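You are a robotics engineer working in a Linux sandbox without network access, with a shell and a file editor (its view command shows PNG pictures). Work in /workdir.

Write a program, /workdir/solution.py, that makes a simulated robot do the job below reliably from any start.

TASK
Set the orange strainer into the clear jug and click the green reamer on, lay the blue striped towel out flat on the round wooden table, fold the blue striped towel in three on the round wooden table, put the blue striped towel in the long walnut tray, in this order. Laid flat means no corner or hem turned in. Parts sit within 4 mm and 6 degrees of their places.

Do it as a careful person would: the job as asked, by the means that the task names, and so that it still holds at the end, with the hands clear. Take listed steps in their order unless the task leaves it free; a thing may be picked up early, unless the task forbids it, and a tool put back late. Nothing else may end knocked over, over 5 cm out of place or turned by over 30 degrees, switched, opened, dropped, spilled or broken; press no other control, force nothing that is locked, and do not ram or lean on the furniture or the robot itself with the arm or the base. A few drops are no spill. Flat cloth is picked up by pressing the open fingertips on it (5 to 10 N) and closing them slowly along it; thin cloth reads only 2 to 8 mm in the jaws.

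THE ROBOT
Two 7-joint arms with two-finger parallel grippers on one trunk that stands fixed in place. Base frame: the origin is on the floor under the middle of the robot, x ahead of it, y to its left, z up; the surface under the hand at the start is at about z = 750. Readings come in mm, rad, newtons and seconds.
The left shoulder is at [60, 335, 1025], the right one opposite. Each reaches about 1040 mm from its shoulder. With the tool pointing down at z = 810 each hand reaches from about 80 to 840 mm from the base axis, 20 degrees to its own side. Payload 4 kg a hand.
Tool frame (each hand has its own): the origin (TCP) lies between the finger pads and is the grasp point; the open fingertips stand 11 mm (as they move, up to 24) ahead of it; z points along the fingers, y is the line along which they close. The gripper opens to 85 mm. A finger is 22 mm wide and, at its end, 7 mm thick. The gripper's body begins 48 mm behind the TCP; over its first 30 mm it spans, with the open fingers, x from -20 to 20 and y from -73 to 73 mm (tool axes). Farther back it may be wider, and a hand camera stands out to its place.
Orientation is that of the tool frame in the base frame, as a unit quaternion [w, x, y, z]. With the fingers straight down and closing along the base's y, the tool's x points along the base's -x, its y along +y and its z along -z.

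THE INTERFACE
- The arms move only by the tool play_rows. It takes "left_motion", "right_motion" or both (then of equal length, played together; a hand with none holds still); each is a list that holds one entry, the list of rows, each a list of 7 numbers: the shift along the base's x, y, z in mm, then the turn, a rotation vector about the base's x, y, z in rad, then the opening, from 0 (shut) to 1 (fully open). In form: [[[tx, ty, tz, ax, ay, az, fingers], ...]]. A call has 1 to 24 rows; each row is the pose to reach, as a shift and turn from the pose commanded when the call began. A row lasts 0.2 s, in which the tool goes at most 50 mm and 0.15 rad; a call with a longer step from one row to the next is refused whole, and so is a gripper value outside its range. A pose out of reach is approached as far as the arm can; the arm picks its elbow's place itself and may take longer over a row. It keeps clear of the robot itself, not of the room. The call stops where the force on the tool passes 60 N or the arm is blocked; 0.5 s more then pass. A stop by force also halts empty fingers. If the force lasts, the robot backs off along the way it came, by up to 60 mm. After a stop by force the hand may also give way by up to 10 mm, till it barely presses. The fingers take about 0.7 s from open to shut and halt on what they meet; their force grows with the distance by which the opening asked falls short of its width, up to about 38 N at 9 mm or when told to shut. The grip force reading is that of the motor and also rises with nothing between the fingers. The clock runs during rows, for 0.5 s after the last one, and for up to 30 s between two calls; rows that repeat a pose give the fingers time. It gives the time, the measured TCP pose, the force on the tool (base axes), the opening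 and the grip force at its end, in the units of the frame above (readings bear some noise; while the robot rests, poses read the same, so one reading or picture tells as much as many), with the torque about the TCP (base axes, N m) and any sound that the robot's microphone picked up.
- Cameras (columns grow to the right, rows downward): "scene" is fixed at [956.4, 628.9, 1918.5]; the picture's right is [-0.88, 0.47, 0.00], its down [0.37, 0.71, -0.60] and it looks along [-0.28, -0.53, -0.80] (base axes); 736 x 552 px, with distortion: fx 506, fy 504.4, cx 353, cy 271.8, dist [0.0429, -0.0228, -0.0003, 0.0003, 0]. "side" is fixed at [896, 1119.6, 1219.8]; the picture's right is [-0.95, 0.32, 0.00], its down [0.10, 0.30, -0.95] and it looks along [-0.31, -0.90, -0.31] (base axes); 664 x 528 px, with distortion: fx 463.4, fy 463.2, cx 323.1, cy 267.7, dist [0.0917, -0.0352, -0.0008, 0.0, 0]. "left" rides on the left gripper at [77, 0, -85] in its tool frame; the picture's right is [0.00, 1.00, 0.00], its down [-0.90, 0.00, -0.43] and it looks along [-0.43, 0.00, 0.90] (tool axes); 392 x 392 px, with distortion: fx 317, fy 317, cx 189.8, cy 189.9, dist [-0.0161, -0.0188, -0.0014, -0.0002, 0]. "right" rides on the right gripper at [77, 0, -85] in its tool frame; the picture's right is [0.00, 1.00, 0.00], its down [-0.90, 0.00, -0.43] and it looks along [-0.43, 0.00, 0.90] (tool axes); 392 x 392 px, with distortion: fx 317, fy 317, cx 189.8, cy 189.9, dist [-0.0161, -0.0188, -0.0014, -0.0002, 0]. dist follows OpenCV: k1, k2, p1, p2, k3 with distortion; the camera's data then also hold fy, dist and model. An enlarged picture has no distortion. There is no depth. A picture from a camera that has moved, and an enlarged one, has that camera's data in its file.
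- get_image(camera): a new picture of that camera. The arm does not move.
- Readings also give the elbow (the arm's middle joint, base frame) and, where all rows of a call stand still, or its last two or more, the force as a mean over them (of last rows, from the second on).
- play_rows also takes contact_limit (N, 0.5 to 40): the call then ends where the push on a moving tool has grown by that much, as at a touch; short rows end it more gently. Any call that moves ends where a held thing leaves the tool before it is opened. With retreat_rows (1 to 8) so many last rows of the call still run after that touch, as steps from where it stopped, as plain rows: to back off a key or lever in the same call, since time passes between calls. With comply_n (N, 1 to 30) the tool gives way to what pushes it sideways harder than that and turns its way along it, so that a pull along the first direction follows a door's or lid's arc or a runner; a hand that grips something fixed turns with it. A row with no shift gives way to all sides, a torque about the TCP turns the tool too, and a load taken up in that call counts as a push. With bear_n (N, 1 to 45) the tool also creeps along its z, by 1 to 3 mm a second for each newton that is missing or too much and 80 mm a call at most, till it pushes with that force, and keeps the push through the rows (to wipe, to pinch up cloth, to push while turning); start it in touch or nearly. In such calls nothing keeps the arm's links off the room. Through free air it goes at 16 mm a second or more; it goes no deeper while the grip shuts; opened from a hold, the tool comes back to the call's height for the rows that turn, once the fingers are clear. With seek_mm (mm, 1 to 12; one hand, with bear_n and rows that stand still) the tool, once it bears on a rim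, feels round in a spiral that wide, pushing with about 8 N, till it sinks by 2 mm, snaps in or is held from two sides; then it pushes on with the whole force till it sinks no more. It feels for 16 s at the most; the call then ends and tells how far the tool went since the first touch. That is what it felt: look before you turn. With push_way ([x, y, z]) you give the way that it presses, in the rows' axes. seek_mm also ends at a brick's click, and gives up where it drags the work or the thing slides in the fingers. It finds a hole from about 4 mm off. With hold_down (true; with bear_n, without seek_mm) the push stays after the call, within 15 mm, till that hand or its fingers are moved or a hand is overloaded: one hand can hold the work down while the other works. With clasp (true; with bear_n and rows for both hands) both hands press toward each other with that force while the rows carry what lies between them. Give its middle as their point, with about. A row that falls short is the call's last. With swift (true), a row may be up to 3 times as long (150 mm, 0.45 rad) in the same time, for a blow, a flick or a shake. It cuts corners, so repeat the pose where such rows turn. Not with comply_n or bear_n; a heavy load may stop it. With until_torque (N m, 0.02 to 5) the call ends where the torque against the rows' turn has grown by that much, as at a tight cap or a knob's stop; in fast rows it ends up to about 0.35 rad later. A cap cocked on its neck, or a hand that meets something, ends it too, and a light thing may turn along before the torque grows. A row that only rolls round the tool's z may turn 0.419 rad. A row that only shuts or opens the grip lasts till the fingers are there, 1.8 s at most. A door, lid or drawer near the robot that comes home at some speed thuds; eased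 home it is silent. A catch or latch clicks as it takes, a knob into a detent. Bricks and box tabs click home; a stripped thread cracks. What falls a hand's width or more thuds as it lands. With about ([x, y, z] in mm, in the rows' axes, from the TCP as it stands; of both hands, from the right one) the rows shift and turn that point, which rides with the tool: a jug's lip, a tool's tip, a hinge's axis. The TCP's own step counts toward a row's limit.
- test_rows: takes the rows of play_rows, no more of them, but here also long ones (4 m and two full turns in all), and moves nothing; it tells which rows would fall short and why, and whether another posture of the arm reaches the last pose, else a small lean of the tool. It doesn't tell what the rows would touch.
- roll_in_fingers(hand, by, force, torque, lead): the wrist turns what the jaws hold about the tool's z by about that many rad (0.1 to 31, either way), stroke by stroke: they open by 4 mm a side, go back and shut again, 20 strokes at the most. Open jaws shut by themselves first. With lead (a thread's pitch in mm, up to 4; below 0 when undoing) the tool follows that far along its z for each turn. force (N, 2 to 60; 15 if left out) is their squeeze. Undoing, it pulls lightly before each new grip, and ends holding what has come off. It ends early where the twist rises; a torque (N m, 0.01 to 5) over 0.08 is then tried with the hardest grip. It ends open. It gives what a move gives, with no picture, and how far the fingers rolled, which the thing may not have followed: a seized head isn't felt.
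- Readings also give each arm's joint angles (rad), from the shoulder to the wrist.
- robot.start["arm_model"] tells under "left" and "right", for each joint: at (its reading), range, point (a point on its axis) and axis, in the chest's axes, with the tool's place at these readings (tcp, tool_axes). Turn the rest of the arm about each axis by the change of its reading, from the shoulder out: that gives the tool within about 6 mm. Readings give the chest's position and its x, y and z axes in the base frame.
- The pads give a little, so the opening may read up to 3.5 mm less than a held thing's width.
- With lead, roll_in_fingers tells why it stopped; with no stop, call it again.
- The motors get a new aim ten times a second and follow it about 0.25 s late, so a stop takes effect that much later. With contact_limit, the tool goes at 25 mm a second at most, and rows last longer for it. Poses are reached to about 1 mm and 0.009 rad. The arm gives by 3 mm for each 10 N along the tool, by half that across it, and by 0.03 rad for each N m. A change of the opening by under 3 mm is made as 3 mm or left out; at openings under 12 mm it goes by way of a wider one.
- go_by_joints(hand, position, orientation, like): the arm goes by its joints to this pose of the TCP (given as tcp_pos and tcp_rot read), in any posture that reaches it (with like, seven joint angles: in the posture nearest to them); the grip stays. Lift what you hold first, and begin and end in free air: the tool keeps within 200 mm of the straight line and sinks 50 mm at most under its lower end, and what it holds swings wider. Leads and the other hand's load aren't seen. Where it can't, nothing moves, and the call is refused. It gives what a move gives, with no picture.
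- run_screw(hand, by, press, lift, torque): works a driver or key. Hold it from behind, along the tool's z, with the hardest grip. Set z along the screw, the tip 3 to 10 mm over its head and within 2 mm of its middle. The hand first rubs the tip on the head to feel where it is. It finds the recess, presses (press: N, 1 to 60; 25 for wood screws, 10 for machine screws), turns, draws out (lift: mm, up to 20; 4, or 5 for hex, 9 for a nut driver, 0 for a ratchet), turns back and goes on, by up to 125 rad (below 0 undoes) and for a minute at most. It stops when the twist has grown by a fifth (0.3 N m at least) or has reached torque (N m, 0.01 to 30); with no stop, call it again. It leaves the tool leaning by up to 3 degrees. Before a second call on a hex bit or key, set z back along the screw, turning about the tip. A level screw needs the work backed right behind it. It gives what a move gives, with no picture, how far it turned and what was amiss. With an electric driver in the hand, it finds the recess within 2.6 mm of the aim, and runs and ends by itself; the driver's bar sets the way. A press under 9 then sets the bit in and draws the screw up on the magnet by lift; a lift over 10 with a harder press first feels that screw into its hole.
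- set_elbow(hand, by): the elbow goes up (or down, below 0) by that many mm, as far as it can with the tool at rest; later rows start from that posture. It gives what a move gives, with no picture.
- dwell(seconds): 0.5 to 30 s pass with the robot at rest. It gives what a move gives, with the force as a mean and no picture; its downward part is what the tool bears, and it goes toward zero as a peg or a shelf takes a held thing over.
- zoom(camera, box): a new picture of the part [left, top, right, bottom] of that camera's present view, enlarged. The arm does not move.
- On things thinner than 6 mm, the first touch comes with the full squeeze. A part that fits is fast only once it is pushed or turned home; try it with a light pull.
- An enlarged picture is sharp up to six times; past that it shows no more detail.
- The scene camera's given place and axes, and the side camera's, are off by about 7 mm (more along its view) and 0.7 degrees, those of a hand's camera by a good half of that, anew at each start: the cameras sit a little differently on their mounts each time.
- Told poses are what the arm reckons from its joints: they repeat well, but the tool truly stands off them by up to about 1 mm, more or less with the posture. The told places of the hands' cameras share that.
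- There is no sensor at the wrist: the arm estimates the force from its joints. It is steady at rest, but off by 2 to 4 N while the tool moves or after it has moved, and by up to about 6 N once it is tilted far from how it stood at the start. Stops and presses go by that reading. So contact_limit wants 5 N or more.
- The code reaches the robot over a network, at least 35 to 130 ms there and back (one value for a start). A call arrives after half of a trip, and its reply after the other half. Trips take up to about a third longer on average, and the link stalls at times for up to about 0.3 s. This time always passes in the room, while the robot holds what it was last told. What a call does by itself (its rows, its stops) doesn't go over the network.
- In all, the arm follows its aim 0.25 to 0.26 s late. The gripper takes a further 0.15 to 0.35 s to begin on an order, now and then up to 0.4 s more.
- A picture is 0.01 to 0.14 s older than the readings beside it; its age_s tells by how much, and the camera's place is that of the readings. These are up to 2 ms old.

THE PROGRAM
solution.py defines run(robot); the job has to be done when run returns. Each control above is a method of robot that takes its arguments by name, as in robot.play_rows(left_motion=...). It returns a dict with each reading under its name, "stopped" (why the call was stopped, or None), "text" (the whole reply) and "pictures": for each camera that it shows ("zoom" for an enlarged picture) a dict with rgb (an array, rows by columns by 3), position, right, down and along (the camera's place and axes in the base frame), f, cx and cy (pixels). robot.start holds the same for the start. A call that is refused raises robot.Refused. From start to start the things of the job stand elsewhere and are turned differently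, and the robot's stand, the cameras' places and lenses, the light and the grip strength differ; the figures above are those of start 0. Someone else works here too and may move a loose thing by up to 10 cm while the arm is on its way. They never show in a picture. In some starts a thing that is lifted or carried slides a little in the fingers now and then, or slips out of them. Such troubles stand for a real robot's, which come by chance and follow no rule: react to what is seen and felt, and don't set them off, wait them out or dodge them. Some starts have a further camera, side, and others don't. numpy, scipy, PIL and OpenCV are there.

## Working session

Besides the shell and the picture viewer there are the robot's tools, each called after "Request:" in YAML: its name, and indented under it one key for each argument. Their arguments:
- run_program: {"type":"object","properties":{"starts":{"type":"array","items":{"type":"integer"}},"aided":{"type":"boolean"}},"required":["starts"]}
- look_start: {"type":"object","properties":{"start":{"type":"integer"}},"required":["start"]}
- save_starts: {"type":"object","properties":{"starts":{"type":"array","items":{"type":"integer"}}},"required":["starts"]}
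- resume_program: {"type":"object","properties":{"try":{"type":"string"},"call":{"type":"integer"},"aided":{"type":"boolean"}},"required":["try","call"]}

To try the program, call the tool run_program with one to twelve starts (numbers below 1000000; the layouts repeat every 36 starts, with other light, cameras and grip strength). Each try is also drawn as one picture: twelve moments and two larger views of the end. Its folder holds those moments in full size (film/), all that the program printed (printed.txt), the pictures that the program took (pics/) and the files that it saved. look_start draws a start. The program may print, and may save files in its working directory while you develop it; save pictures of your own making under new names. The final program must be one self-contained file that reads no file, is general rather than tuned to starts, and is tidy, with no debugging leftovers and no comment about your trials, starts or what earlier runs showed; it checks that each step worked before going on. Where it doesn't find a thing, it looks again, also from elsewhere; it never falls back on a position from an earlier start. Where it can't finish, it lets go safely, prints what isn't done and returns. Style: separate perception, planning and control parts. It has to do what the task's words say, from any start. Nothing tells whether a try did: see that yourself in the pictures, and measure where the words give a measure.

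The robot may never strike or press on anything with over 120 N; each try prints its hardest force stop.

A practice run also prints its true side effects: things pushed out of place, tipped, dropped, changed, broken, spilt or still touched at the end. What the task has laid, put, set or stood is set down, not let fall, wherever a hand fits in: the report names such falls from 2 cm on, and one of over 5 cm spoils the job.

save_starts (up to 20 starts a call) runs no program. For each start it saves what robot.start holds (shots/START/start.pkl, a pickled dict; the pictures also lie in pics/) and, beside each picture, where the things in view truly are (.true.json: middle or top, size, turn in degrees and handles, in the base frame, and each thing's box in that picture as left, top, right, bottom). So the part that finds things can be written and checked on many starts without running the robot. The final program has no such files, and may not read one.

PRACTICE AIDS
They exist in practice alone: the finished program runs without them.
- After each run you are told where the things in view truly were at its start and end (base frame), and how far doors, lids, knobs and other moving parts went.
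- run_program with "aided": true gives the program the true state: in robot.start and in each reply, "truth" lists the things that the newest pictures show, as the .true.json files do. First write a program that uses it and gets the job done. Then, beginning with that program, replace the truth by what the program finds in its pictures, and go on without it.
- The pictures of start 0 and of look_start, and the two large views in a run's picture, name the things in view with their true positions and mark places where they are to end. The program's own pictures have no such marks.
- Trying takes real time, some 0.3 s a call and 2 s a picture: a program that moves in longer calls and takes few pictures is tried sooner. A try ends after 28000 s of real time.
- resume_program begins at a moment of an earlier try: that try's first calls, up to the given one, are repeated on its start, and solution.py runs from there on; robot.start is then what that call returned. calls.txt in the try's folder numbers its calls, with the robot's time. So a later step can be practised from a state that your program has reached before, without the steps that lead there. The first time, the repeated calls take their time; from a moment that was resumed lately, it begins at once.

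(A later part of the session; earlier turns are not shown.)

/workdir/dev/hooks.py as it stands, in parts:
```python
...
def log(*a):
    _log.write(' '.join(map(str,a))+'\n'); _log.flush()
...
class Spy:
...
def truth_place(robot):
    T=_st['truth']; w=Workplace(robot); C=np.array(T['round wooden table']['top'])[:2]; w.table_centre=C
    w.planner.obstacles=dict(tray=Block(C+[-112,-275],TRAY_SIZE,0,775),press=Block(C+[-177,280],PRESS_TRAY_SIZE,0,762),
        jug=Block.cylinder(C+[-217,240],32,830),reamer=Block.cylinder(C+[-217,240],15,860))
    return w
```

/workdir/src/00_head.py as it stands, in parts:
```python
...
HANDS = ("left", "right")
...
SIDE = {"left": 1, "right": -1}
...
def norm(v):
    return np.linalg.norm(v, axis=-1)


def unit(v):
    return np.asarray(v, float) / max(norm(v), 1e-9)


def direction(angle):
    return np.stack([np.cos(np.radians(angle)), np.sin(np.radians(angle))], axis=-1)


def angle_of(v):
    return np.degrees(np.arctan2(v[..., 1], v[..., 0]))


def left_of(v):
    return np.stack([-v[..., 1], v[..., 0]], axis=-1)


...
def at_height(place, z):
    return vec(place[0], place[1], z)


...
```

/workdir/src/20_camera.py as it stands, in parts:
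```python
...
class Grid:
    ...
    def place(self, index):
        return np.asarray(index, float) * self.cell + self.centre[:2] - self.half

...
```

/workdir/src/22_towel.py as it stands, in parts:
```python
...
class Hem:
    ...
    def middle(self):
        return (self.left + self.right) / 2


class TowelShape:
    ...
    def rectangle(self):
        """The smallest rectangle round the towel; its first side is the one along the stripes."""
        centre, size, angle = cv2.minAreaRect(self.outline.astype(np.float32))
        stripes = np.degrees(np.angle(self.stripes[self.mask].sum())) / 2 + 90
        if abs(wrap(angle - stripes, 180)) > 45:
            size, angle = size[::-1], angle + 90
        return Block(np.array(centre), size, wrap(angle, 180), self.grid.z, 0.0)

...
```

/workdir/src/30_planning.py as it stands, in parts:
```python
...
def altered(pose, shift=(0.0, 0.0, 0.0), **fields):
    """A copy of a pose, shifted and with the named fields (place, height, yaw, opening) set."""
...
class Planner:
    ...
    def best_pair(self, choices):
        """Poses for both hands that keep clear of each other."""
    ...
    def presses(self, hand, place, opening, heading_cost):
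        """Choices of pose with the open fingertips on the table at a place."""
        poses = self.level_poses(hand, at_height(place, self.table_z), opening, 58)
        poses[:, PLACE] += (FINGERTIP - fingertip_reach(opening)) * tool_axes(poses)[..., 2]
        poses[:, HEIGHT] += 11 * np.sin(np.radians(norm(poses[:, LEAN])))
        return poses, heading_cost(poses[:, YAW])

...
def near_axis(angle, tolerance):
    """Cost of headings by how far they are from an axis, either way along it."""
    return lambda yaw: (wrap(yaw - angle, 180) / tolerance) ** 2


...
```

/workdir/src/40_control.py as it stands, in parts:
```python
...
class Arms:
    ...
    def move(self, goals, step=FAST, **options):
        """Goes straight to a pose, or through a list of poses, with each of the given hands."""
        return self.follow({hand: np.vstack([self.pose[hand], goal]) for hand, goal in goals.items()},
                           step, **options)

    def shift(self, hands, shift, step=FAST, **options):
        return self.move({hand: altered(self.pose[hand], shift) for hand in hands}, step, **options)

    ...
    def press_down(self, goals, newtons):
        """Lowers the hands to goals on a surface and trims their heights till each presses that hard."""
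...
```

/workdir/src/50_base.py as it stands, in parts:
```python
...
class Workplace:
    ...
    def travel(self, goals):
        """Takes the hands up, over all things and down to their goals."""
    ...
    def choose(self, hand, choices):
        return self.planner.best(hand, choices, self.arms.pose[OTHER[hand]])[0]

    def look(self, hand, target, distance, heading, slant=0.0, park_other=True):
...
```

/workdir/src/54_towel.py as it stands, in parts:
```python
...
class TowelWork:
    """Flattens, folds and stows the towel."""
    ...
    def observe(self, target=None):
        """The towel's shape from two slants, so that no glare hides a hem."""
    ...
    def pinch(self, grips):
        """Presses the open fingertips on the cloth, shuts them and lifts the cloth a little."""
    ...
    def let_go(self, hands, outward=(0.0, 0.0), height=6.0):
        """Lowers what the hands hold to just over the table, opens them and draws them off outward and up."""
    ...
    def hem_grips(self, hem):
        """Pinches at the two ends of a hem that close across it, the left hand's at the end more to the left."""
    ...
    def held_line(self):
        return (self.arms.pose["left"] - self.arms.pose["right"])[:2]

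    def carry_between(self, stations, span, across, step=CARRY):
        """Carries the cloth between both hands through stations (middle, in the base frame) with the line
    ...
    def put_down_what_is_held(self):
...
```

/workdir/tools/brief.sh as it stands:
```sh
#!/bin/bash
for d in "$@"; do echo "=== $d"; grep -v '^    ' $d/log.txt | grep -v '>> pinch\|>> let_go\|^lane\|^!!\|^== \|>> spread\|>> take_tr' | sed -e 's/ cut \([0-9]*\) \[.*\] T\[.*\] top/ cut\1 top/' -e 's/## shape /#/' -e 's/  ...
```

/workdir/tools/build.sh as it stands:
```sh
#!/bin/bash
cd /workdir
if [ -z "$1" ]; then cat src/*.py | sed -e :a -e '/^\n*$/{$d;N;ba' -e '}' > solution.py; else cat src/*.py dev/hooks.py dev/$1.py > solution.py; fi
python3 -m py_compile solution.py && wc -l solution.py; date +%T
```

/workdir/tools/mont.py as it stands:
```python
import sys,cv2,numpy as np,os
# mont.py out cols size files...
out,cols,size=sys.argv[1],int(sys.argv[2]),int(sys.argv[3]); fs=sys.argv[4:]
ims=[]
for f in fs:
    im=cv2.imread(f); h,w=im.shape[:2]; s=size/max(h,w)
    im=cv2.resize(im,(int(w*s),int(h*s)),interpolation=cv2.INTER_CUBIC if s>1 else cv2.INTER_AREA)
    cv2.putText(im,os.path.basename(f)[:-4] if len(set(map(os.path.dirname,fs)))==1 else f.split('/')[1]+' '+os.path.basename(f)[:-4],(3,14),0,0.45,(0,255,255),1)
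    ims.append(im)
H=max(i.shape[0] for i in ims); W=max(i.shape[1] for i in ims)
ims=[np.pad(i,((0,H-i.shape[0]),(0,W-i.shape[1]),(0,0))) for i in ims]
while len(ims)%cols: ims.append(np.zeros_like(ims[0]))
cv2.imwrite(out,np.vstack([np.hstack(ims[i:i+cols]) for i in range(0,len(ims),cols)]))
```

Request:
resume_program:
  try: "027_start24"
  call: 84
  aided: true

```text
start 24: the program ran to its end; ended at 296 s after 25 calls; force stops 0; side effects: none; picture: runs/030_start24/film.png
truly, at the start (base frame, mm): press jug middle [666.0, 59.0, 784.0], turned -90.0 degrees; press strainer middle [751.0, 59.0, 767.0], turned -90.0 degrees; reamer middle [706.0, 144.0, 776.0], turned -90.0 degrees; blue striped towel middle [636.0, -168.0, 770.0], its own corners [[526.0, -125.0, 756.0], [535.0, -233.0, 753.0], [664.0, -195.0, 780.0], [733.0, -105.0, 751.0]], 24% lying open; round wooden table top [883.0, -181.0, 750.0], turned -90.0 degrees; long walnut tray inside top [771.0, -456.0, 755.0], turned -90.0 degrees; press tray middle [706.0, 99.0, 756.0], turned -90.0 degrees
truly, at the end (base frame, mm): press jug middle [666.0, 59.0, 784.0], turned -90.0 degrees; press strainer middle [751.0, 59.0, 767.0], turned -90.0 degrees; reamer middle [706.0, 144.0, 776.0], turned -90.0 degrees; blue striped towel middle [786.0, -450.0, 764.0], its own corners [[659.0, -389.0, 756.0], [874.0, -406.0, 756.0], [919.0, -522.0, 769.0], [656.0, -494.0, 766.0]], 31% lying open; round wooden table top [883.0, -181.0, 750.0], turned -90.0 degrees; long walnut tray inside top [771.0, -456.0, 755.0], turned -90.0 degrees; long walnut tray middle [771.0, -456.0, 762.0], turned -90.0 degrees
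```

```bash
cd /workdir && for r in 028 029 030; do grep -A9 '>> pinch' runs/$r*/log.txt | cut -c1-160; grep '## shape 2' runs/$r*/log.txt| cut -c1-200; done; python3 - <<'E'
import cv2,glob,numpy as np
rows=[]
for r in ('028','029','030'):
    R=sorted(glob.glob(f'/workdir/runs/{r}*/pics/*right.png')); S=sorted(glob.glob(f'/workdir/runs/{r}*/pics/*scene.png'))
    ims=[cv2.imread(R[-3])]+[cv2.resize(cv2.imread(s)[100:400,100:400],(392,392),interpolation=cv2.INTER_CUBIC) for s in S[-2:]]+[cv2.imread(R[-1])]
    rows.append(np.hstack(ims))
cv2.imwrite('/workdir/view/m.jpg',np.vstack(rows))
E
```

```text
>> pinch call 4 t249
      5  253.4 n13 | r [ 549.1 -309.9  799.4] F[0.  3.2 1.7] w46.4 g0 s9
      6  255.6 n8 | r [ 548.9 -308.7  773.9] F[-2.8  2.3 11.3] w47.2 g2 s8
      7  257.1 n1 | r [ 550.9 -306.6  776.4] F[-2.   4.7 15.4] w23.6 g3 s8
      8  259.2 n2 | r [ 549.6 -307.7  777.2] F[-2.3  2.6  7. ] w10.0 g28 s9
      9  260.4 n3 | r [ 548.3 -309.5  798.9] F[-0.2  1.3 -1.6] w9.6 g27 s9
     11  263.4 n10 | r [ 546.9 -237.  1104.7] F[ 2.7 -0.1  1.2] w3.2 g9 s9
     13  269.3 n24 | r [ 894.4 -456.2 1099.7] F[0.4 1.6 1.5] w3.2 g8 s22
     15  273.7 n14 | r [ 842.7 -455.7  966.1] F[1.8 2.4 1.8] w3.2 g9 s24
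     16  277.1 n14 | r [ 652.  -456.   805.1] F[-0.9  2.1  1.7] w3.2 g9 s22
## shape 2 A0.296 170x293 h[230, 298] cut 0 [([671, -521], 132, 0), ([898, -569], 98, 1), ([922, -399], 89, 1), ([633, -414], 88, 1)] T[[740, -495, 756], [899, -486, 756], [911, -531, 770], [660, -496
>> pinch call 4 t248
      5  252.4 n13 | r [ 549.2 -297.2  794.9] F[ 0.3  1.3 -0.1] w72.0 g0 s9
      6  255.2 n8 | r [ 548.8 -295.8  768.2] F[-0.5  1.1  8.6] w70.4 g3 s8
      7  257.7 n1 | r [ 552.8 -293.7  776.3] F[-1.8  6.8 22. ] w23.2 g4 s8
      8  259.9 n2 | r [ 550.5 -297.6  777. ] F[-1.4  2.3 10.9] w4.4 g29 s9
      9  261.2 n3 | r [ 548.5 -296.8  795.8] F[-2.   3.2 -1.1] w4.4 g28 s9
     11  264.2 n10 | r [ 547.3 -236.1 1104.7] F[ 0.5  2.3 -0.5] w4.4 g28 s9
     13  270.0 n23 | r [ 896.  -456.2 1076.1] F[0.5 0.6 0.4] w4.4 g29 s23
     15  274.0 n13 | r [ 844.1 -455.9  942.9] F[0.3 2.8 0.2] w4.4 g29 s23
     16  277.3 n13 | r [ 676.6 -455.9  804.9] F[0.  2.1 0.3] w4.4 g29 s23
## shape 2 A0.316 155x298 h[280, 302] cut 0 [([640, -490], 142, 0), ([650, -531], 104, 1), ([926, -525], 95, 1), ([927, -376], 85, 0), ([625, -396], 82, 0)] T[[643, -393, 757], [902, -390, 756], [913,
>> pinch call 4 t249
      5  254.2 n13 | r [ 548.3 -283.9  796.8] F[0.2 2.4 1.3] w60.4 g0 s8
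      6  256.8 n8 | r [ 548.8 -284.1  772.7] F[-1.7  0.1  3.7] w60.4 g1 s8 stopped in row 8 (right hand): CONTACT
      7  257.6 n1 | r [ 548.5 -283.8  772.4] F[-0.9 -1.2  4.1] w60.8 g1 s8
      8  258.5 n1 | r [ 548.8 -284.   772.2] F[-2.2 -0.8  6.7] w60.8 g1 s8
      9  261.5 n1 | r [ 551.3 -285.7  777.5] F[-1.6 -0.4 13.6] w22.8 g3 s8
     10  263.2 n2 | r [ 549.7 -283.9  778. ] F[-0.5  0.4  8.6] w8.0 g25 s8
     11  265.1 n3 | r [ 548.5 -283.3  798.3] F[0.8 2.1 0.6] w3.6 g29 s8
     13  268.8 n10 | r [ 546.6 -236.2 1102.2] F[-0.2  1.   0.4] w3.6 g29 s8
     15  274.1 n17 | r [ 894.7 -456.1 1067.7] F[1.6 1.9 0.4] w3.6 g29 s21
## shape 2 A0.296 158x299 h[251, 297] cut 0 [([662, -432], 151, 0), ([647, -499], 79, 0), ([673, -520], 128, 0), ([923, -529], 130, 0), ([947, -512], 110, 0), ([932, -371], 88, 1)] T[[659, -389, 756],
```

View /workdir/view/m.jpg

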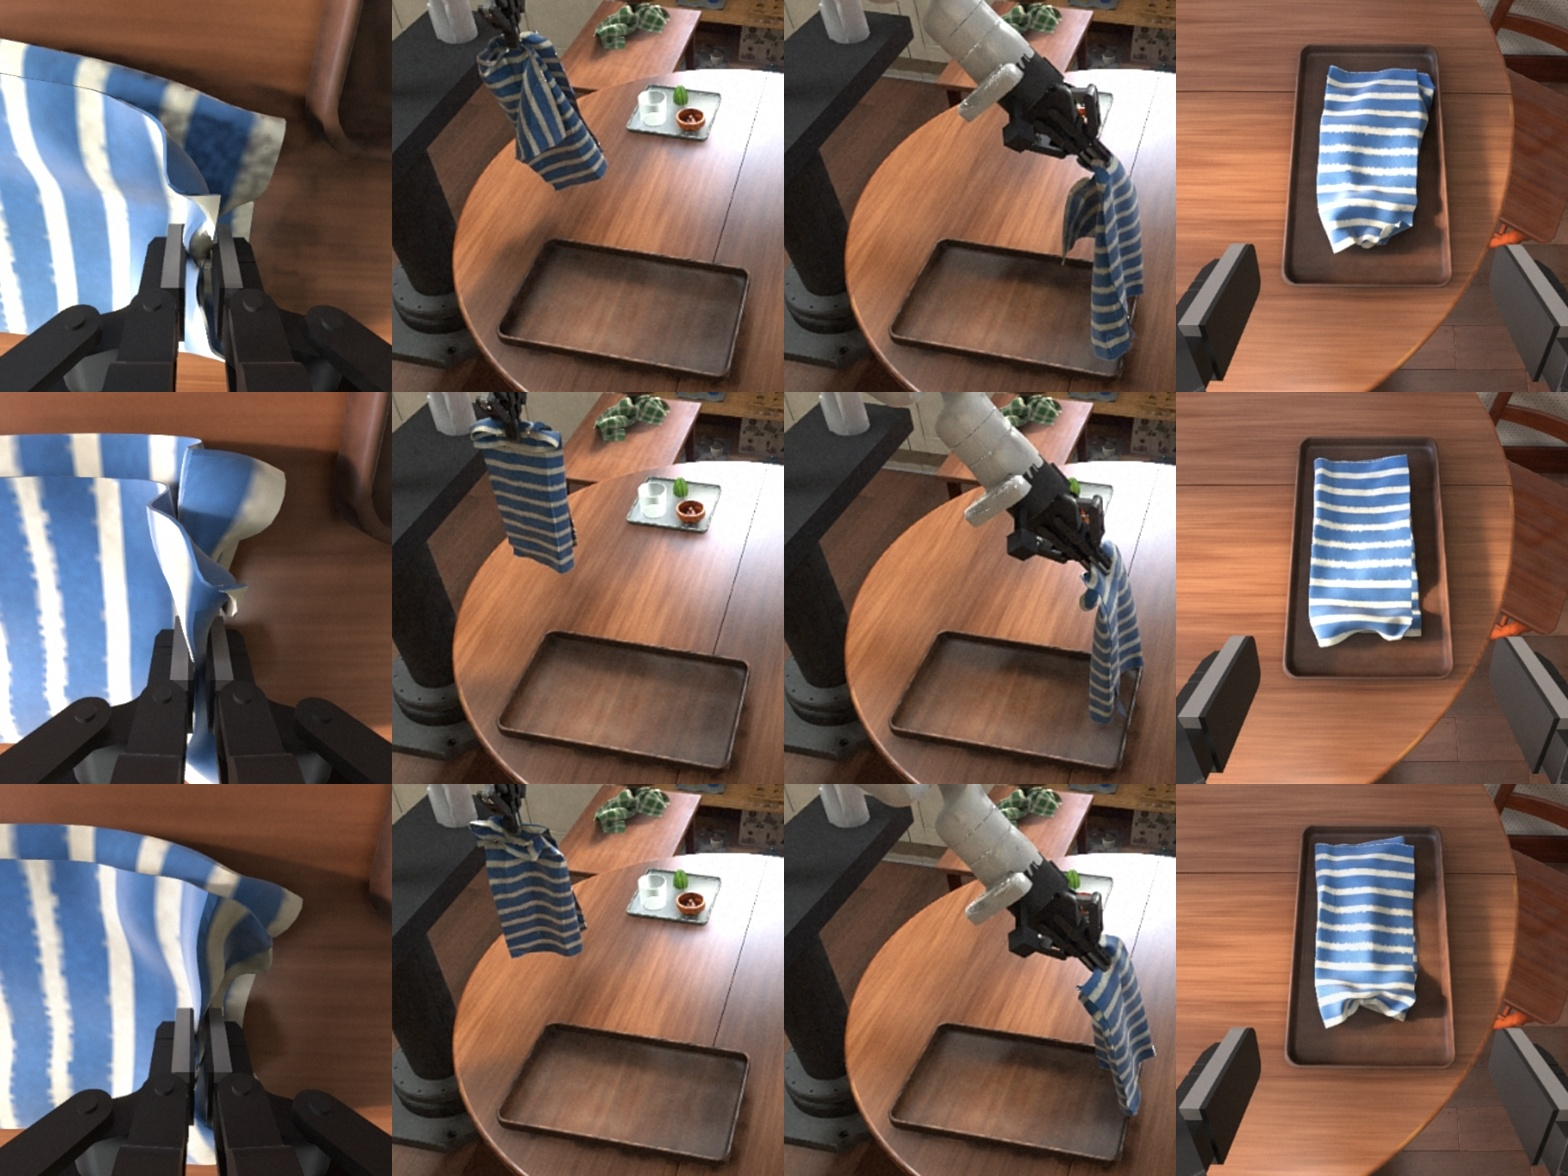

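```bash
cd /workdir && cat > dev/claim.py <<'E'
import os
def claim():
    base='/workdir/dev/claims'
    os.makedirs(base,exist_ok=True)
    for i in range(100):
        try: os.mkdir(base+'/%d'%i); log('claimed',i); return i
        except FileExistsError: pass
E
sed -i 's#dev/hooks.py dev/$1.py#dev/hooks.py dev/claim.py dev/$1.py#' tools/build.sh
cat > dev/r5.py <<'E'
def run(robot):
    robot=Spy(robot); w=truth_place(robot); v=claim()
    tw=TowelWork(w); A=tw.arms
    H=[22,38][v]
    s=tw.observe()
    for k in range(4):
        try:
            hems=sorted(s.hems(),key=lambda h:h.middle[0]); hem=hems[-1] if k%2==0 else hems[0]
            out=-unit(hem.inward_left+hem.inward_right)
            tw.pinch(tw.hem_grips(hem))
            m=(A.pose['left']+A.pose['right'])[:2]/2
            tw.carry_between([at_height(m+out*a,750+h) for a,h in ((-20,120),(15,60),(25,H))],norm(tw.held_line()),90)
            tw.let_go(HANDS,out*35,H)
        except StepFailed as e:
            log('failed',e); tw.put_down_what_is_held()
        s=tw.observe()
E
rm -rf dev/claims; tools/build.sh r5
```

```text
1123 solution.py
16:47:41
```

Request:
resume_program:
  try: "023_start24"
  call: 65
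  aided: true

```text
start 24: the program ran to its end; ended at 354 s after 64 calls; force stops 0; side effects: none; picture: runs/031_start24/film.png
truly, at the start (base frame, mm): press jug middle [666.0, 59.0, 784.0], turned -90.0 degrees; press strainer middle [751.0, 59.0, 767.0], turned -90.0 degrees; reamer middle [706.0, 144.0, 776.0], turned -90.0 degrees; blue striped towel middle [636.0, -168.0, 770.0], its own corners [[526.0, -125.0, 756.0], [535.0, -233.0, 753.0], [664.0, -195.0, 780.0], [733.0, -105.0, 751.0]], 24% lying open; round wooden table top [883.0, -181.0, 750.0], turned -90.0 degrees; long walnut tray inside top [771.0, -456.0, 755.0], turned -90.0 degrees; press tray middle [706.0, 99.0, 756.0], turned -90.0 degrees
truly, at the end (base frame, mm): press jug middle [666.0, 59.0, 784.0], turned -90.0 degrees; press strainer middle [751.0, 59.0, 767.0], turned -90.0 degrees; reamer middle [706.0, 144.0, 776.0], turned -90.0 degrees; blue striped towel middle [685.0, -154.0, 752.0], its own corners [[502.0, -293.0, 751.0], [473.0, -13.0, 751.0], [904.0, -9.0, 751.0], [879.0, -287.0, 778.0]], 93% lying open; round wooden table top [883.0, -181.0, 750.0], turned -90.0 degrees; long walnut tray inside top [771.0, -456.0, 755.0], turned -90.0 degrees
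```

Request:
resume_program:
  try: "023_start24"
  call: 65
  aided: true

```text
start 24: the program ran to its end; ended at 358 s after 72 calls; force stops 0; side effects: none; picture: runs/032_start24/film.png
truly, at the start (base frame, mm): press jug middle [666.0, 59.0, 784.0], turned -90.0 degrees; press strainer middle [751.0, 59.0, 767.0], turned -90.0 degrees; reamer middle [706.0, 144.0, 776.0], turned -90.0 degrees; blue striped towel middle [636.0, -168.0, 770.0], its own corners [[526.0, -125.0, 756.0], [535.0, -233.0, 753.0], [664.0, -195.0, 780.0], [733.0, -105.0, 751.0]], 24% lying open; round wooden table top [883.0, -181.0, 750.0], turned -90.0 degrees; long walnut tray inside top [771.0, -456.0, 755.0], turned -90.0 degrees; press tray middle [706.0, 99.0, 756.0], turned -90.0 degrees
truly, at the end (base frame, mm): press jug middle [666.0, 59.0, 784.0], turned -90.0 degrees; press strainer middle [751.0, 59.0, 767.0], turned -90.0 degrees; reamer middle [706.0, 144.0, 776.0], turned -90.0 degrees; blue striped towel middle [659.0, -188.0, 753.0], its own corners [[499.0, -326.0, 751.0], [482.0, -49.0, 751.0], [876.0, -49.0, 751.0], [865.0, -323.0, 770.0]], 90% lying open; round wooden table top [883.0, -181.0, 750.0], turned -90.0 degrees; long walnut tray inside top [771.0, -456.0, 755.0], turned -90.0 degrees
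```

```bash
cd /workdir; tools/brief.sh runs/031* runs/032*; python3 tools/mont.py view/m.jpg 5 400 runs/031*/shape*.jpg runs/032*/shape*.jpg
```

```text
=== runs/031_start24
claimed 0 #1 A0.982 450x303 h[297, 290] cut0 top769 open0.98 #2 A0.997 453x302 h[293, 290] cut0 top768 open0.99 #3 A0.912 422x304 h[294, 214] cut0 top781 open0.92 #4 A0.995 452x304 h[296, 292] cut0 top778 open0.99 #5 A0.931 439x304 h[324, 233] cut0 top780 open0.93 
=== runs/032_start24
claimed 1 #1 A0.982 450x303 h[299, 291] cut0 top769 open0.98 failed what was held has slipped 
>> put_down_what_is_held c11 t215 #2 A0.982 449x302 h[285, 289] cut0 top770 open0.98 #3 A0.913 420x308 h[289, 316] cut0 top780 open0.91 #4 A0.985 450x305 h[232, 288] cut0 top768 open0.98 #5 A0.904 418x303 h[291] cut30 top782 open0.90 #6 A0.899 417x308 h[288, 226] cut19 top782 open0.90 #7 A0.899 416x304 h[292, 227] cut0 top782 open0.90 
```

View /workdir/view/m.jpg

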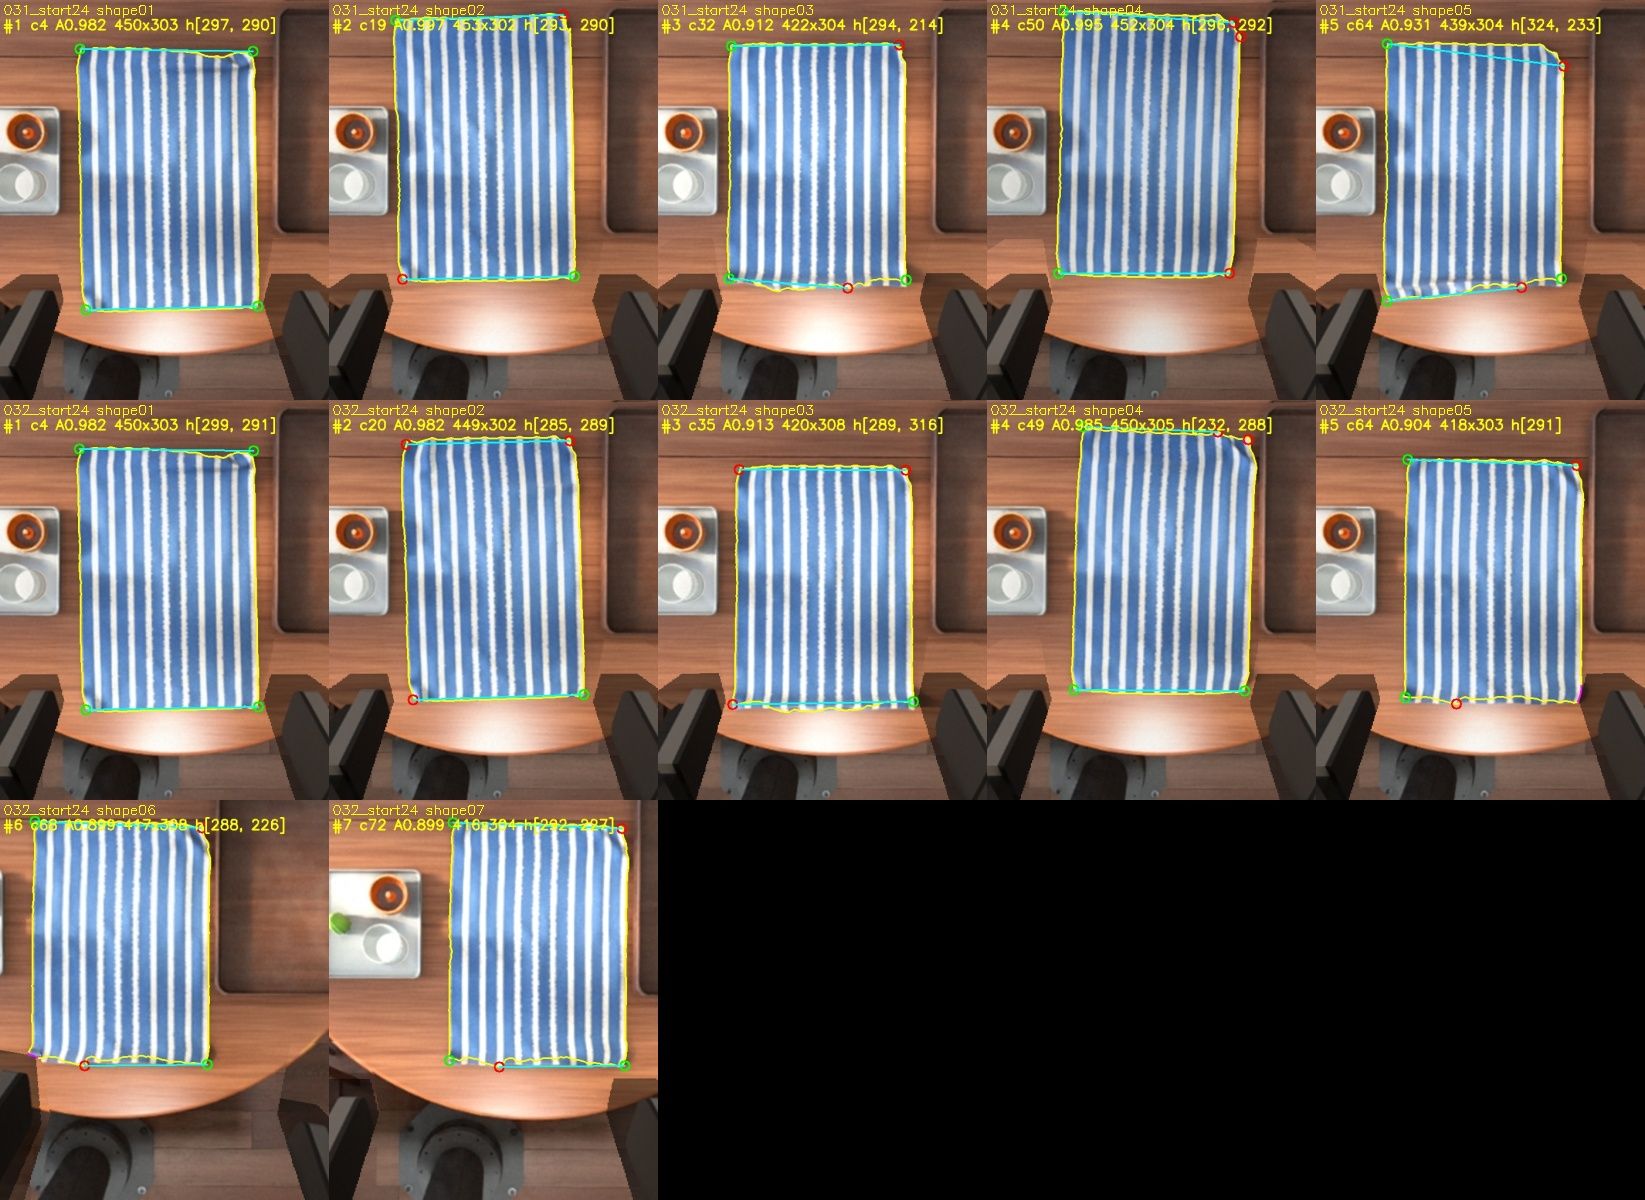

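```bash
cd /workdir && grep -h '## shape' runs/031*/log.txt runs/032*/log.txt | sed 's/cut.* T\[/T[/' ; python3 - <<'E'
import cv2,glob,numpy as np
R=sorted(glob.glob('/workdir/runs/031*/pics/*right.png'))[-10:]
ims=[cv2.resize(cv2.imread(r)[20:320,70:330],(390,450),interpolation=cv2.INTER_CUBIC) for r in R[2:]]
cv2.imwrite('/workdir/view/m.jpg',np.vstack([np.hstack(ims[0::2]),np.hstack(ims[1::2])]))
E
ls runs/031*/film; sed -n 5,32p runs/031*/log.txt | cut -c1-200
```

```text
## shape 1 A0.982 450x303 h[297, 290] T[[461, -323, 751], [455, -36, 751], [896, -26, 760], [884, -297, 757]] top769 open0.98
## shape 2 A0.997 453x302 h[293, 290] T[[510, -301, 751], [506, -15, 751], [946, 0, 751], [943, -286, 764]] top768 open0.99
## shape 3 A0.912 422x304 h[294, 214] T[[504, -296, 751], [512, -16, 751], [904, -11, 751], [894, -297, 764]] top781 open0.92
## shape 4 A0.995 452x304 h[296, 292] T[[515, -298, 751], [518, -11, 751], [957, -20, 751], [928, -297, 778]] top778 open0.99
## shape 5 A0.931 439x304 h[324, 233] T[[502, -293, 751], [473, -13, 751], [904, -9, 751], [879, -287, 778]] top780 open0.93
## shape 1 A0.982 450x303 h[299, 291] T[[461, -323, 751], [455, -36, 751], [896, -26, 760], [884, -297, 757]] top769 open0.98
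## shape 2 A0.982 449x302 h[285, 289] T[[481, -317, 751], [473, -34, 751], [908, -25, 762], [906, -290, 770]] top770 open0.98
## shape 3 A0.913 420x308 h[289, 316] T[[469, -309, 751], [479, -29, 752], [863, -31, 761], [857, -303, 769]] top780 open0.91
## shape 4 A0.985 450x305 h[232, 288] T[[489, -324, 751], [489, -38, 754], [929, -55, 751], [909, -325, 768]] top768 open0.98
## shape 5 A0.904 418x303 h[291] T[[499, -326, 751], [482, -49, 751], [876, -49, 751], [865, -323, 770]] top782 open0.90
## shape 6 A0.899 417x308 h[288, 226] T[[499, -326, 751], [482, -49, 751], [876, -49, 751], [865, -323, 770]] top782 open0.90
## shape 7 A0.899 416x304 h[292, 227] T[[499, -326, 751], [482, -49, 751], [876, -49, 751], [865, -323, 770]] top782 open0.90
00_190s.png
01_203s.png
02_215s.png
03_227s.png
04_241s.png
05_256s.png
06_273s.png
07_288s.png
08_305s.png
09_325s.png
10_344s.png
11_354s.png
>> pinch call 4 t197
      5  203.2 n13 | l [740.4  84.8 967.4] F[ 0.5  1.  -2.5] w58.8 g0 s7 | r [ 752.2 -267.6 1008.7] F[-0.2  1.9  0.9] w57.6 g0 s14
      6  207.2 n13 | l [876.  -35.9 800.2] F[ 1.1  1.8 -1.8] w46.4 g0 s38 | r [ 871.4 -291.3  799.5] F[1.4 1.3 1.4] w45.6 g0 s45
      7  209.4 n8 | l [875.7 -35.8 772.6] F[ 0.1 -0.3  3.4] w46.8 g0 s39 | r [ 871.8 -291.1  774.5] F[-0.8  1.2  7.7] w45.6 g1 s46
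      8  215.0 n1 | l [876.4 -35.3 774.1] F[ 0.9 -0.6  3.3] w13.2 g0 s39 | r [ 872.2 -291.8  776.1] F[-1.6 -0.5  8.2] w13.2 g2 s46
      9  220.9 n2 | l [875.7 -36.4 774.4] F[ 0.7 -1.3  2.1] w2.8 g4 s39 | r [ 872.  -291.8  775.9] F[-1.  -0.2  6.2] w0.8 g29 s47
     10  222.8 n3 | l [876.1 -34.7 796.3] F[-0.3 -1.6 -2.1] w2.8 g3 s38 | r [ 871.5 -290.2  797.1] F[1.2 2.1 2.4] w0.8 g29 s46
     11  227.3 n16 | l [896.9 -36.8 790.2] F[ 2.3  0.1 -1.6] w2.8 g3 s29 | r [ 897.5 -299.6  792.4] F[0.6 0.6 1.6] w0.8 g28 s27
>> let_go call 11 t227
     12  228.1 n1 | l [896.6 -36.7 796.9] F[ 1.9 -0.2 -0.8] w2.8 g3 s29 | r [ 896.9 -299.8  796.8] F[ 1.4  0.4 -0.9] w0.8 g29 s27
     13  229.7 n5 | l [896.4 -36.5 810. ] F[ 2.8  2.  -0.1] w62.4 g0 s29 | r [ 896.9 -300.5  807.5] F[0.2 1.9 2. ] w62.0 g0 s26
     14  232.3 n5 | l [928.3 -36.  868.2] F[ 2.6 -0.4 -1.7] w62.4 g0 s20 | r [ 930.3 -297.4  866.8] F[-0.3  0.2  0.6] w62.0 g0 s28
     15  237.9 n14 | l [720.2 145.3 979. ] F[-0.4  0.2  1. ] w72.4 g0 s12 | r [ 807.  -249.1 1045.7] F[0.5 1.3 1.6] w72.0 g0 s16
     16  241.1 n13 | l [ 387.3  425.5 1029.4] F[ 1.3 -0.3 -1.2] w84.4 g0 s-0 | r [ 614.4 -170.7 1200.2] F[2.  1.3 2.5] w85.2 g0 s6
     18  243.2 n6 | r [ 432.3 -171.3 1174.1] F[1.4 1.5 1.6] w85.2 g0 s0
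## shape 2 A0.997 453x302 h[293, 290] cut 0 [([517, -308], 97, 1), ([963, -289], 107, 0), ([953, -3], 99, 1), ([512, -15], 105, 0)] T[[510, -301, 751], [506, -15, 751], [946, 0, 751], [943, -286, 764]
>> pinch call 19 t243
     20  251.3 n24 | l [533.  -36.9 799.4] F[ 1.3 -1.4 -0.9] w46.4 g0 s20 | r [ 537.1 -285.4  800. ] F[-0.8  1.2  2.2] w45.2 g0 s14
     21  253.5 n8 | l [534.1 -36.9 773.1] F[-0.3  0.7  6.5] w46.8 g1 s20 | r [ 537.5 -284.9  773.5] F[-0.3  3.3  8.8] w45.6 g1 s13
     22  255.6 n1 | l [533.5 -38.5 775.8] F[-1.  -1.   9.9] w13.2 g1 s20 | r [ 538.2 -284.9  776.2] F[-1.4  1.1 13.8] w13.2 g2 s13
     23  257.6 n2 | l [534.4 -38.6 775.9] F[ 0.6 -1.1  4.1] w2.8 g29 s20 | r [ 537.9 -284.6  776.3] F[0.3 2.7 5.7] w2.4 g29 s13
     24  258.8 n3 | l [533.  -37.1 797.6] F[ 0.6 -2.8 -2. ] w2.4 g29 s20 | r [ 537.5 -284.7  799.1] F[-1.5  2.6 -0.1] w2.4 g29 s13
     25  262.3 n9 | l [510.7 -37.5 796.4] F[ 2.4 -1.6 -1. ] w2.4 g29 s16 | r [ 510.  -285.9  796.7] F[0.1 2.9 1.4] w2.4 g29 s16
>> let_go call 25 t262
     26  263.2 n1 | l [510.8 -37.4 796.5] F[ 2.5 -1.7 -0.8] w2.4 g29 s16 | r [ 509.9 -285.9  796.6] F[0.1 3.2 1.4] w2.4 g29 s16
     27  265.6 n5 | l [510.9 -36.7 796.9] F[ 2.4 -0.2 -2.1] w62.4 g0 s16 | r [ 510.  -286.6  796.6] F[-0.4  0.2  0.8] w62.4 g0 s16
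     28  267.6 n5 | l [475.5 -36.7 857.5] F[ 0.  -1.1 -2.7] w62.4 g0 s15 | r [ 475.3 -286.6  856.8] F[0.6 0.8 2.2] w62.4 g0 s15
     29  273.5 n22 | l [ 387.6  425.5 1029.6] F[ 1.2 -1.8 -2.1] w82.8 g0 s-1 | r [ 615.4 -170.5 1201. ] F[1.7 1.5 1.4] w84.4 g0 s7
```

View /workdir/view/m.jpg

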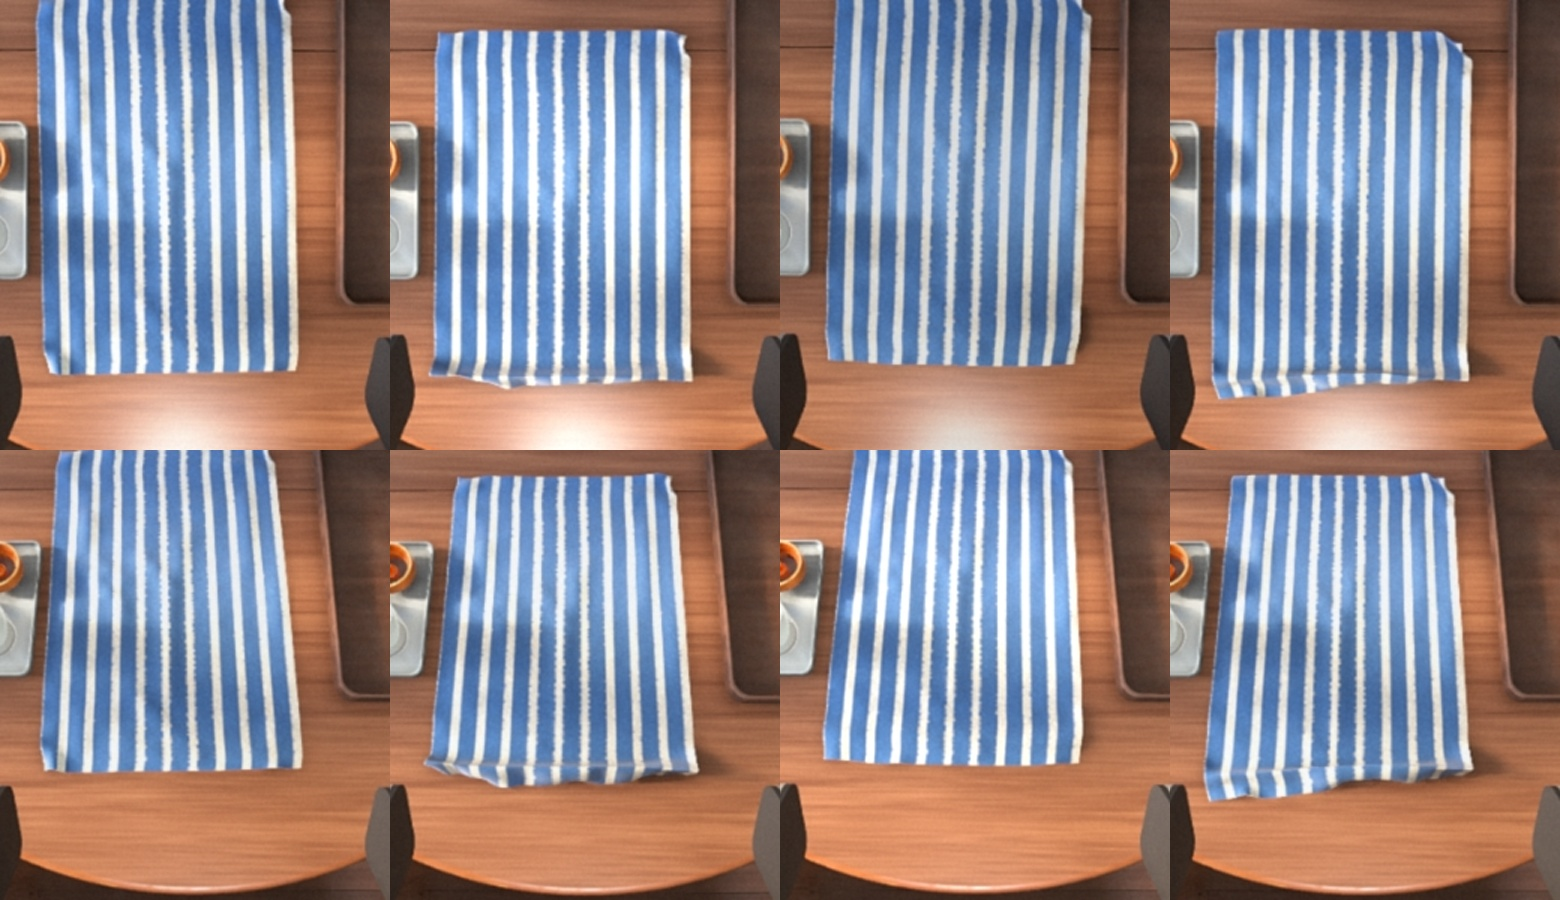

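```bash
cd /workdir && tail -2 runs/031*/calls.txt; cat > dev/r6.py <<'E'
def sweep(tw,hand,corner,out,h):
    A=tw.arms; w=tw.place
    a=w.choose(hand,tw.planner.presses(hand,corner+25*out,20,near_axis(angle_of(out)+90,40)))
    b=altered(a,-out*85)
    w.travel({hand:altered(b,(0,0,35))})
    A.move({hand:[altered(b,(0,0,h)),altered(a,(0,0,h)),altered(a,(0,0,40))]},8)
def slide(tw,spots,shift):
    A=tw.arms
    P=tw.planner.best_pair({h:tw.planner.presses(h,p,20,near_axis(0,200)) for h,p in spots.items()})
    tw.place.travel({h:altered(p,(0,0,40)) for h,p in P.items()})
    A.press_down(P,5); A.shift(HANDS,shift,8); A.shift(HANDS,(0,0,40),20)
def run(robot):
    robot=Spy(robot); w=truth_place(robot); v=claim()
    tw=TowelWork(w); A=tw.arms
    s=tw.observe(); r=s.rectangle(); ax=direction(r.angle); lf=left_of(ax)
    C=lambda i,j:r.centre+i*ax*r.size[0]/2+j*lf*r.size[1]/2
    sweep(tw,'right',C(1,-1),unit(ax-lf),[4,2][v])
    s=tw.observe(); r=s.rectangle(); ax=direction(r.angle); lf=left_of(ax)
    if v==0: slide(tw,{h:C(-1,SIDE[h])+ax*22-SIDE[h]*lf*25 for h in HANDS},-ax*40)
    else: slide(tw,{h:C(1,SIDE[h])-ax*30-SIDE[h]*lf*30 for h in HANDS},ax*50)
    s=tw.observe()
E
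rm -rf dev/claims; tools/build.sh r6
```

```text
128 354.3 s play_rows
129 354.4 s get_image
1128 solution.py
17:01:25
```

Request:
resume_program:
  try: "031_start24"
  call: 129
  aided: true

```text
start 24: the program ran to its end; ended at 400 s after 19 calls; force stops 0; side effects: none; picture: runs/033_start24/film.png
truly, at the start (base frame, mm): press jug middle [666.0, 59.0, 784.0], turned -90.0 degrees; press strainer middle [751.0, 59.0, 767.0], turned -90.0 degrees; reamer middle [706.0, 144.0, 776.0], turned -90.0 degrees; blue striped towel middle [636.0, -168.0, 770.0], its own corners [[526.0, -125.0, 756.0], [535.0, -233.0, 753.0], [664.0, -195.0, 780.0], [733.0, -105.0, 751.0]], 24% lying open; round wooden table top [883.0, -181.0, 750.0], turned -90.0 degrees; long walnut tray inside top [771.0, -456.0, 755.0], turned -90.0 degrees; press tray middle [706.0, 99.0, 756.0], turned -90.0 degrees
truly, at the end (base frame, mm): press jug middle [666.0, 59.0, 784.0], turned -90.0 degrees; press strainer middle [751.0, 59.0, 767.0], turned -90.0 degrees; reamer middle [706.0, 144.0, 776.0], turned -90.0 degrees; blue striped towel middle [697.0, -185.0, 751.0], its own corners [[467.0, -312.0, 751.0], [486.0, -27.0, 751.0], [927.0, -54.0, 751.0], [898.0, -342.0, 770.0]], 100% lying open; round wooden table top [883.0, -181.0, 750.0], turned -90.0 degrees; long walnut tray inside top [771.0, -456.0, 755.0], turned -90.0 degrees
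```

Request:
resume_program:
  try: "031_start24"
  call: 129
  aided: true

```text
start 24: the program crashed; ended at 384 s after 10 calls; force stops 0; side effects: none; picture: runs/034_start24/film.png
truly, at the start (base frame, mm): press jug middle [666.0, 59.0, 784.0], turned -90.0 degrees; press strainer middle [751.0, 59.0, 767.0], turned -90.0 degrees; reamer middle [706.0, 144.0, 776.0], turned -90.0 degrees; blue striped towel middle [636.0, -168.0, 770.0], its own corners [[526.0, -125.0, 756.0], [535.0, -233.0, 753.0], [664.0, -195.0, 780.0], [733.0, -105.0, 751.0]], 24% lying open; round wooden table top [883.0, -181.0, 750.0], turned -90.0 degrees; long walnut tray inside top [771.0, -456.0, 755.0], turned -90.0 degrees; press tray middle [706.0, 99.0, 756.0], turned -90.0 degrees
truly, at the end (base frame, mm): press jug middle [666.0, 59.0, 784.0], turned -90.0 degrees; press strainer middle [751.0, 59.0, 767.0], turned -90.0 degrees; reamer middle [706.0, 144.0, 776.0], turned -90.0 degrees; blue striped towel middle [744.0, -196.0, 751.0], its own corners [[516.0, -319.0, 751.0], [538.0, -35.0, 751.0], [975.0, -68.0, 751.0], [933.0, -343.0, 778.0]], 99% lying open; round wooden table top [883.0, -181.0, 750.0], turned -90.0 degrees; long walnut tray inside top [771.0, -457.0, 755.0], turned -90.0 degrees
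Traceback (most recent call last):
  File "solution.py", line 1127, in run
    else: slide(tw,{h:C(1,SIDE[h])-ax*30-SIDE[h]*lf*30 for h in HANDS},ax*50)
          ~~~~~^^^^^^^^^^^^^^^^^^^^^^^^^^^^^^^^^^^^^^^^^^^^^^^^^^^^^^^^^^^^^^
  File "solution.py", line 1116, in slide
    P=tw.planner.best_pair({h:tw.planner.presses(h,p,20,near_axis(0,200)) for h,p in spots.items()})
  File "solution.py", line 511, in best_pair
    pose, cost = self.best(first, choices[first])
                 ~~~~~~~~~^^^^^^^^^^^^^^^^^^^^^^^
  File "solution.py", line 504, in best
    raise StepFailed(f"the {hand} hand finds no way to {np.round(poses[0, PLACE])}")
<run_path>.StepFailed: the left hand finds no way to [963. -97. 755.]
```

```bash
cd /workdir; grep -h '## shape' runs/033*/log.txt runs/034*/log.txt | sed 's/cut.* T\[/T[/' ; python3 tools/mont.py view/m.jpg 3 520 runs/033*/shape*.jpg runs/034*/shape*.jpg
```

```text
## shape 1 A0.933 439x304 h[268, 234] T[[502, -293, 751], [473, -13, 751], [904, -9, 751], [879, -287, 778]] top780 open0.93
## shape 2 A1.000 456x302 h[301, 290] T[[507, -315, 751], [524, -30, 751], [962, -56, 751], [936, -343, 770]] top770 open1.00
## shape 3 A1.002 454x303 h[304, 290] T[[467, -312, 751], [486, -27, 751], [927, -54, 751], [898, -342, 770]] top770 open1.00
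## shape 1 A0.929 439x304 h[267, 234] T[[502, -293, 751], [473, -13, 751], [904, -9, 751], [879, -287, 778]] top780 open0.93
## shape 2 A0.997 459x301 h[294, 292] T[[516, -319, 751], [538, -35, 751], [975, -68, 751], [933, -343, 778]] top778 open0.99
```

View /workdir/view/m.jpg

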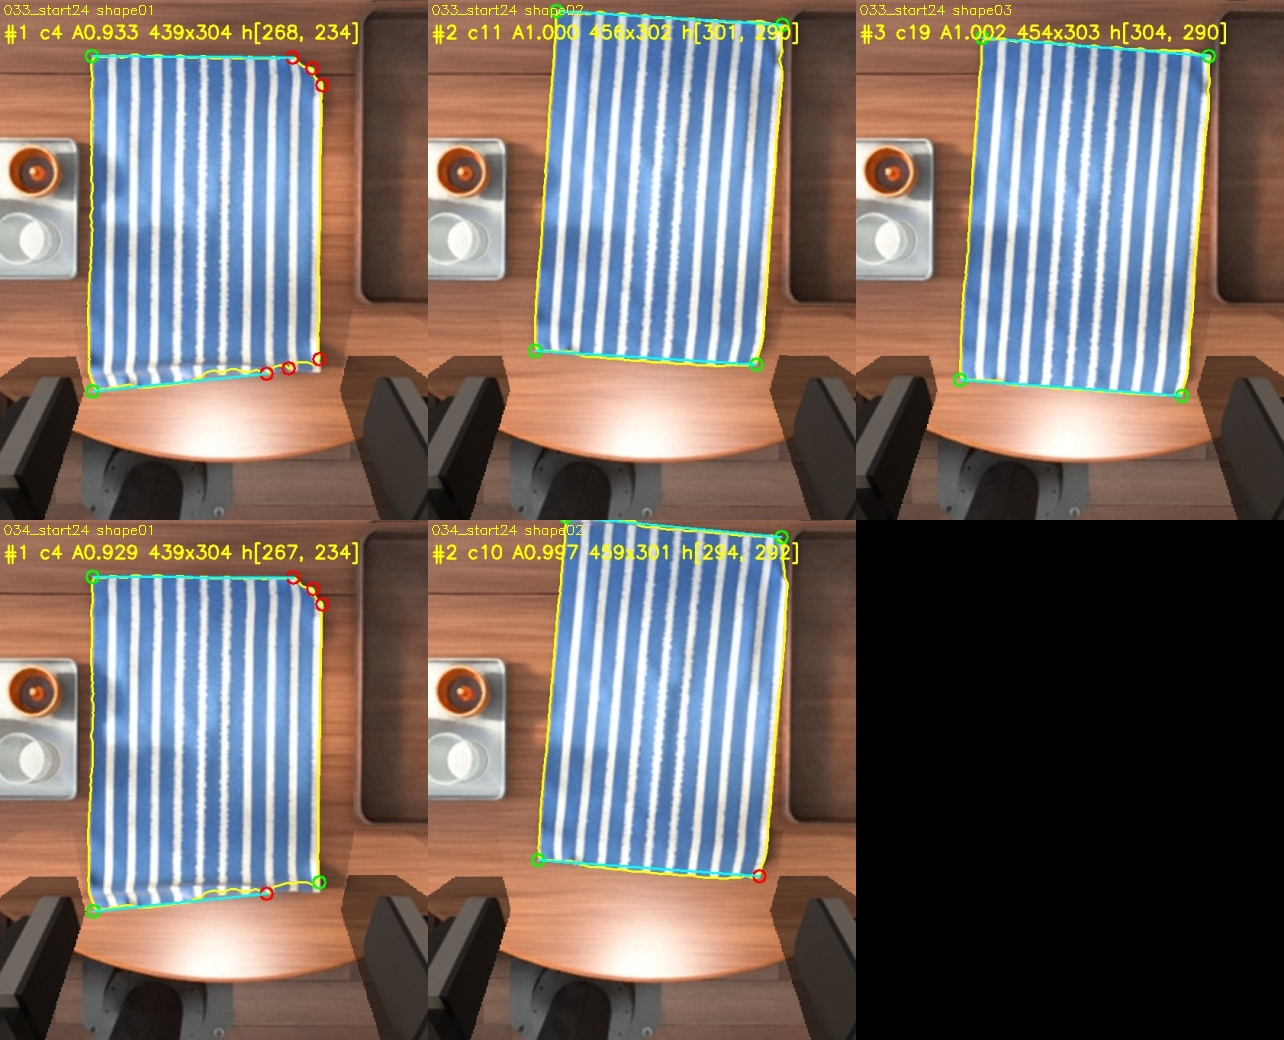

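```bash
cd /workdir && tail -1 runs/033*/calls.txt; cat > dev/r7.py <<'E'
def dab(tw,hand,spot,shift):
    A=tw.arms; w=tw.place
    a=w.choose(hand,tw.planner.presses(hand,spot,8,near_axis(0,200)))
    w.travel({hand:altered(a,(0,0,40))})
    A.press_down({hand:a},5); A.shift([hand],shift,8,rest=3); A.shift([hand],(0,0,40),20)
def run(robot):
    robot=Spy(robot); w=truth_place(robot); v=claim()
    tw=TowelWork(w); A=tw.arms
    s=tw.observe()
    C=lambda i,j:r.centre+i*ax*r.size[0]/2+j*lf*r.size[1]/2
    for a,b in ((12,8),(35,10)):
        r=s.rectangle(); ax=direction(r.angle); lf=left_of(ax)
        c=at_height(C(1,-1),755)
        w.look('right',c,150,0,30); w.look('right',c,150,-50,40)
        dab(tw,'right',C(1,-1)-a*ax+b*lf,(0,0))
        s=tw.observe()
    w.look('right',c,150,0,30)
E
rm -rf dev/claims; tools/build.sh r7
```

```text
148 399.8 s get_image
1124 solution.py
17:10:26
```

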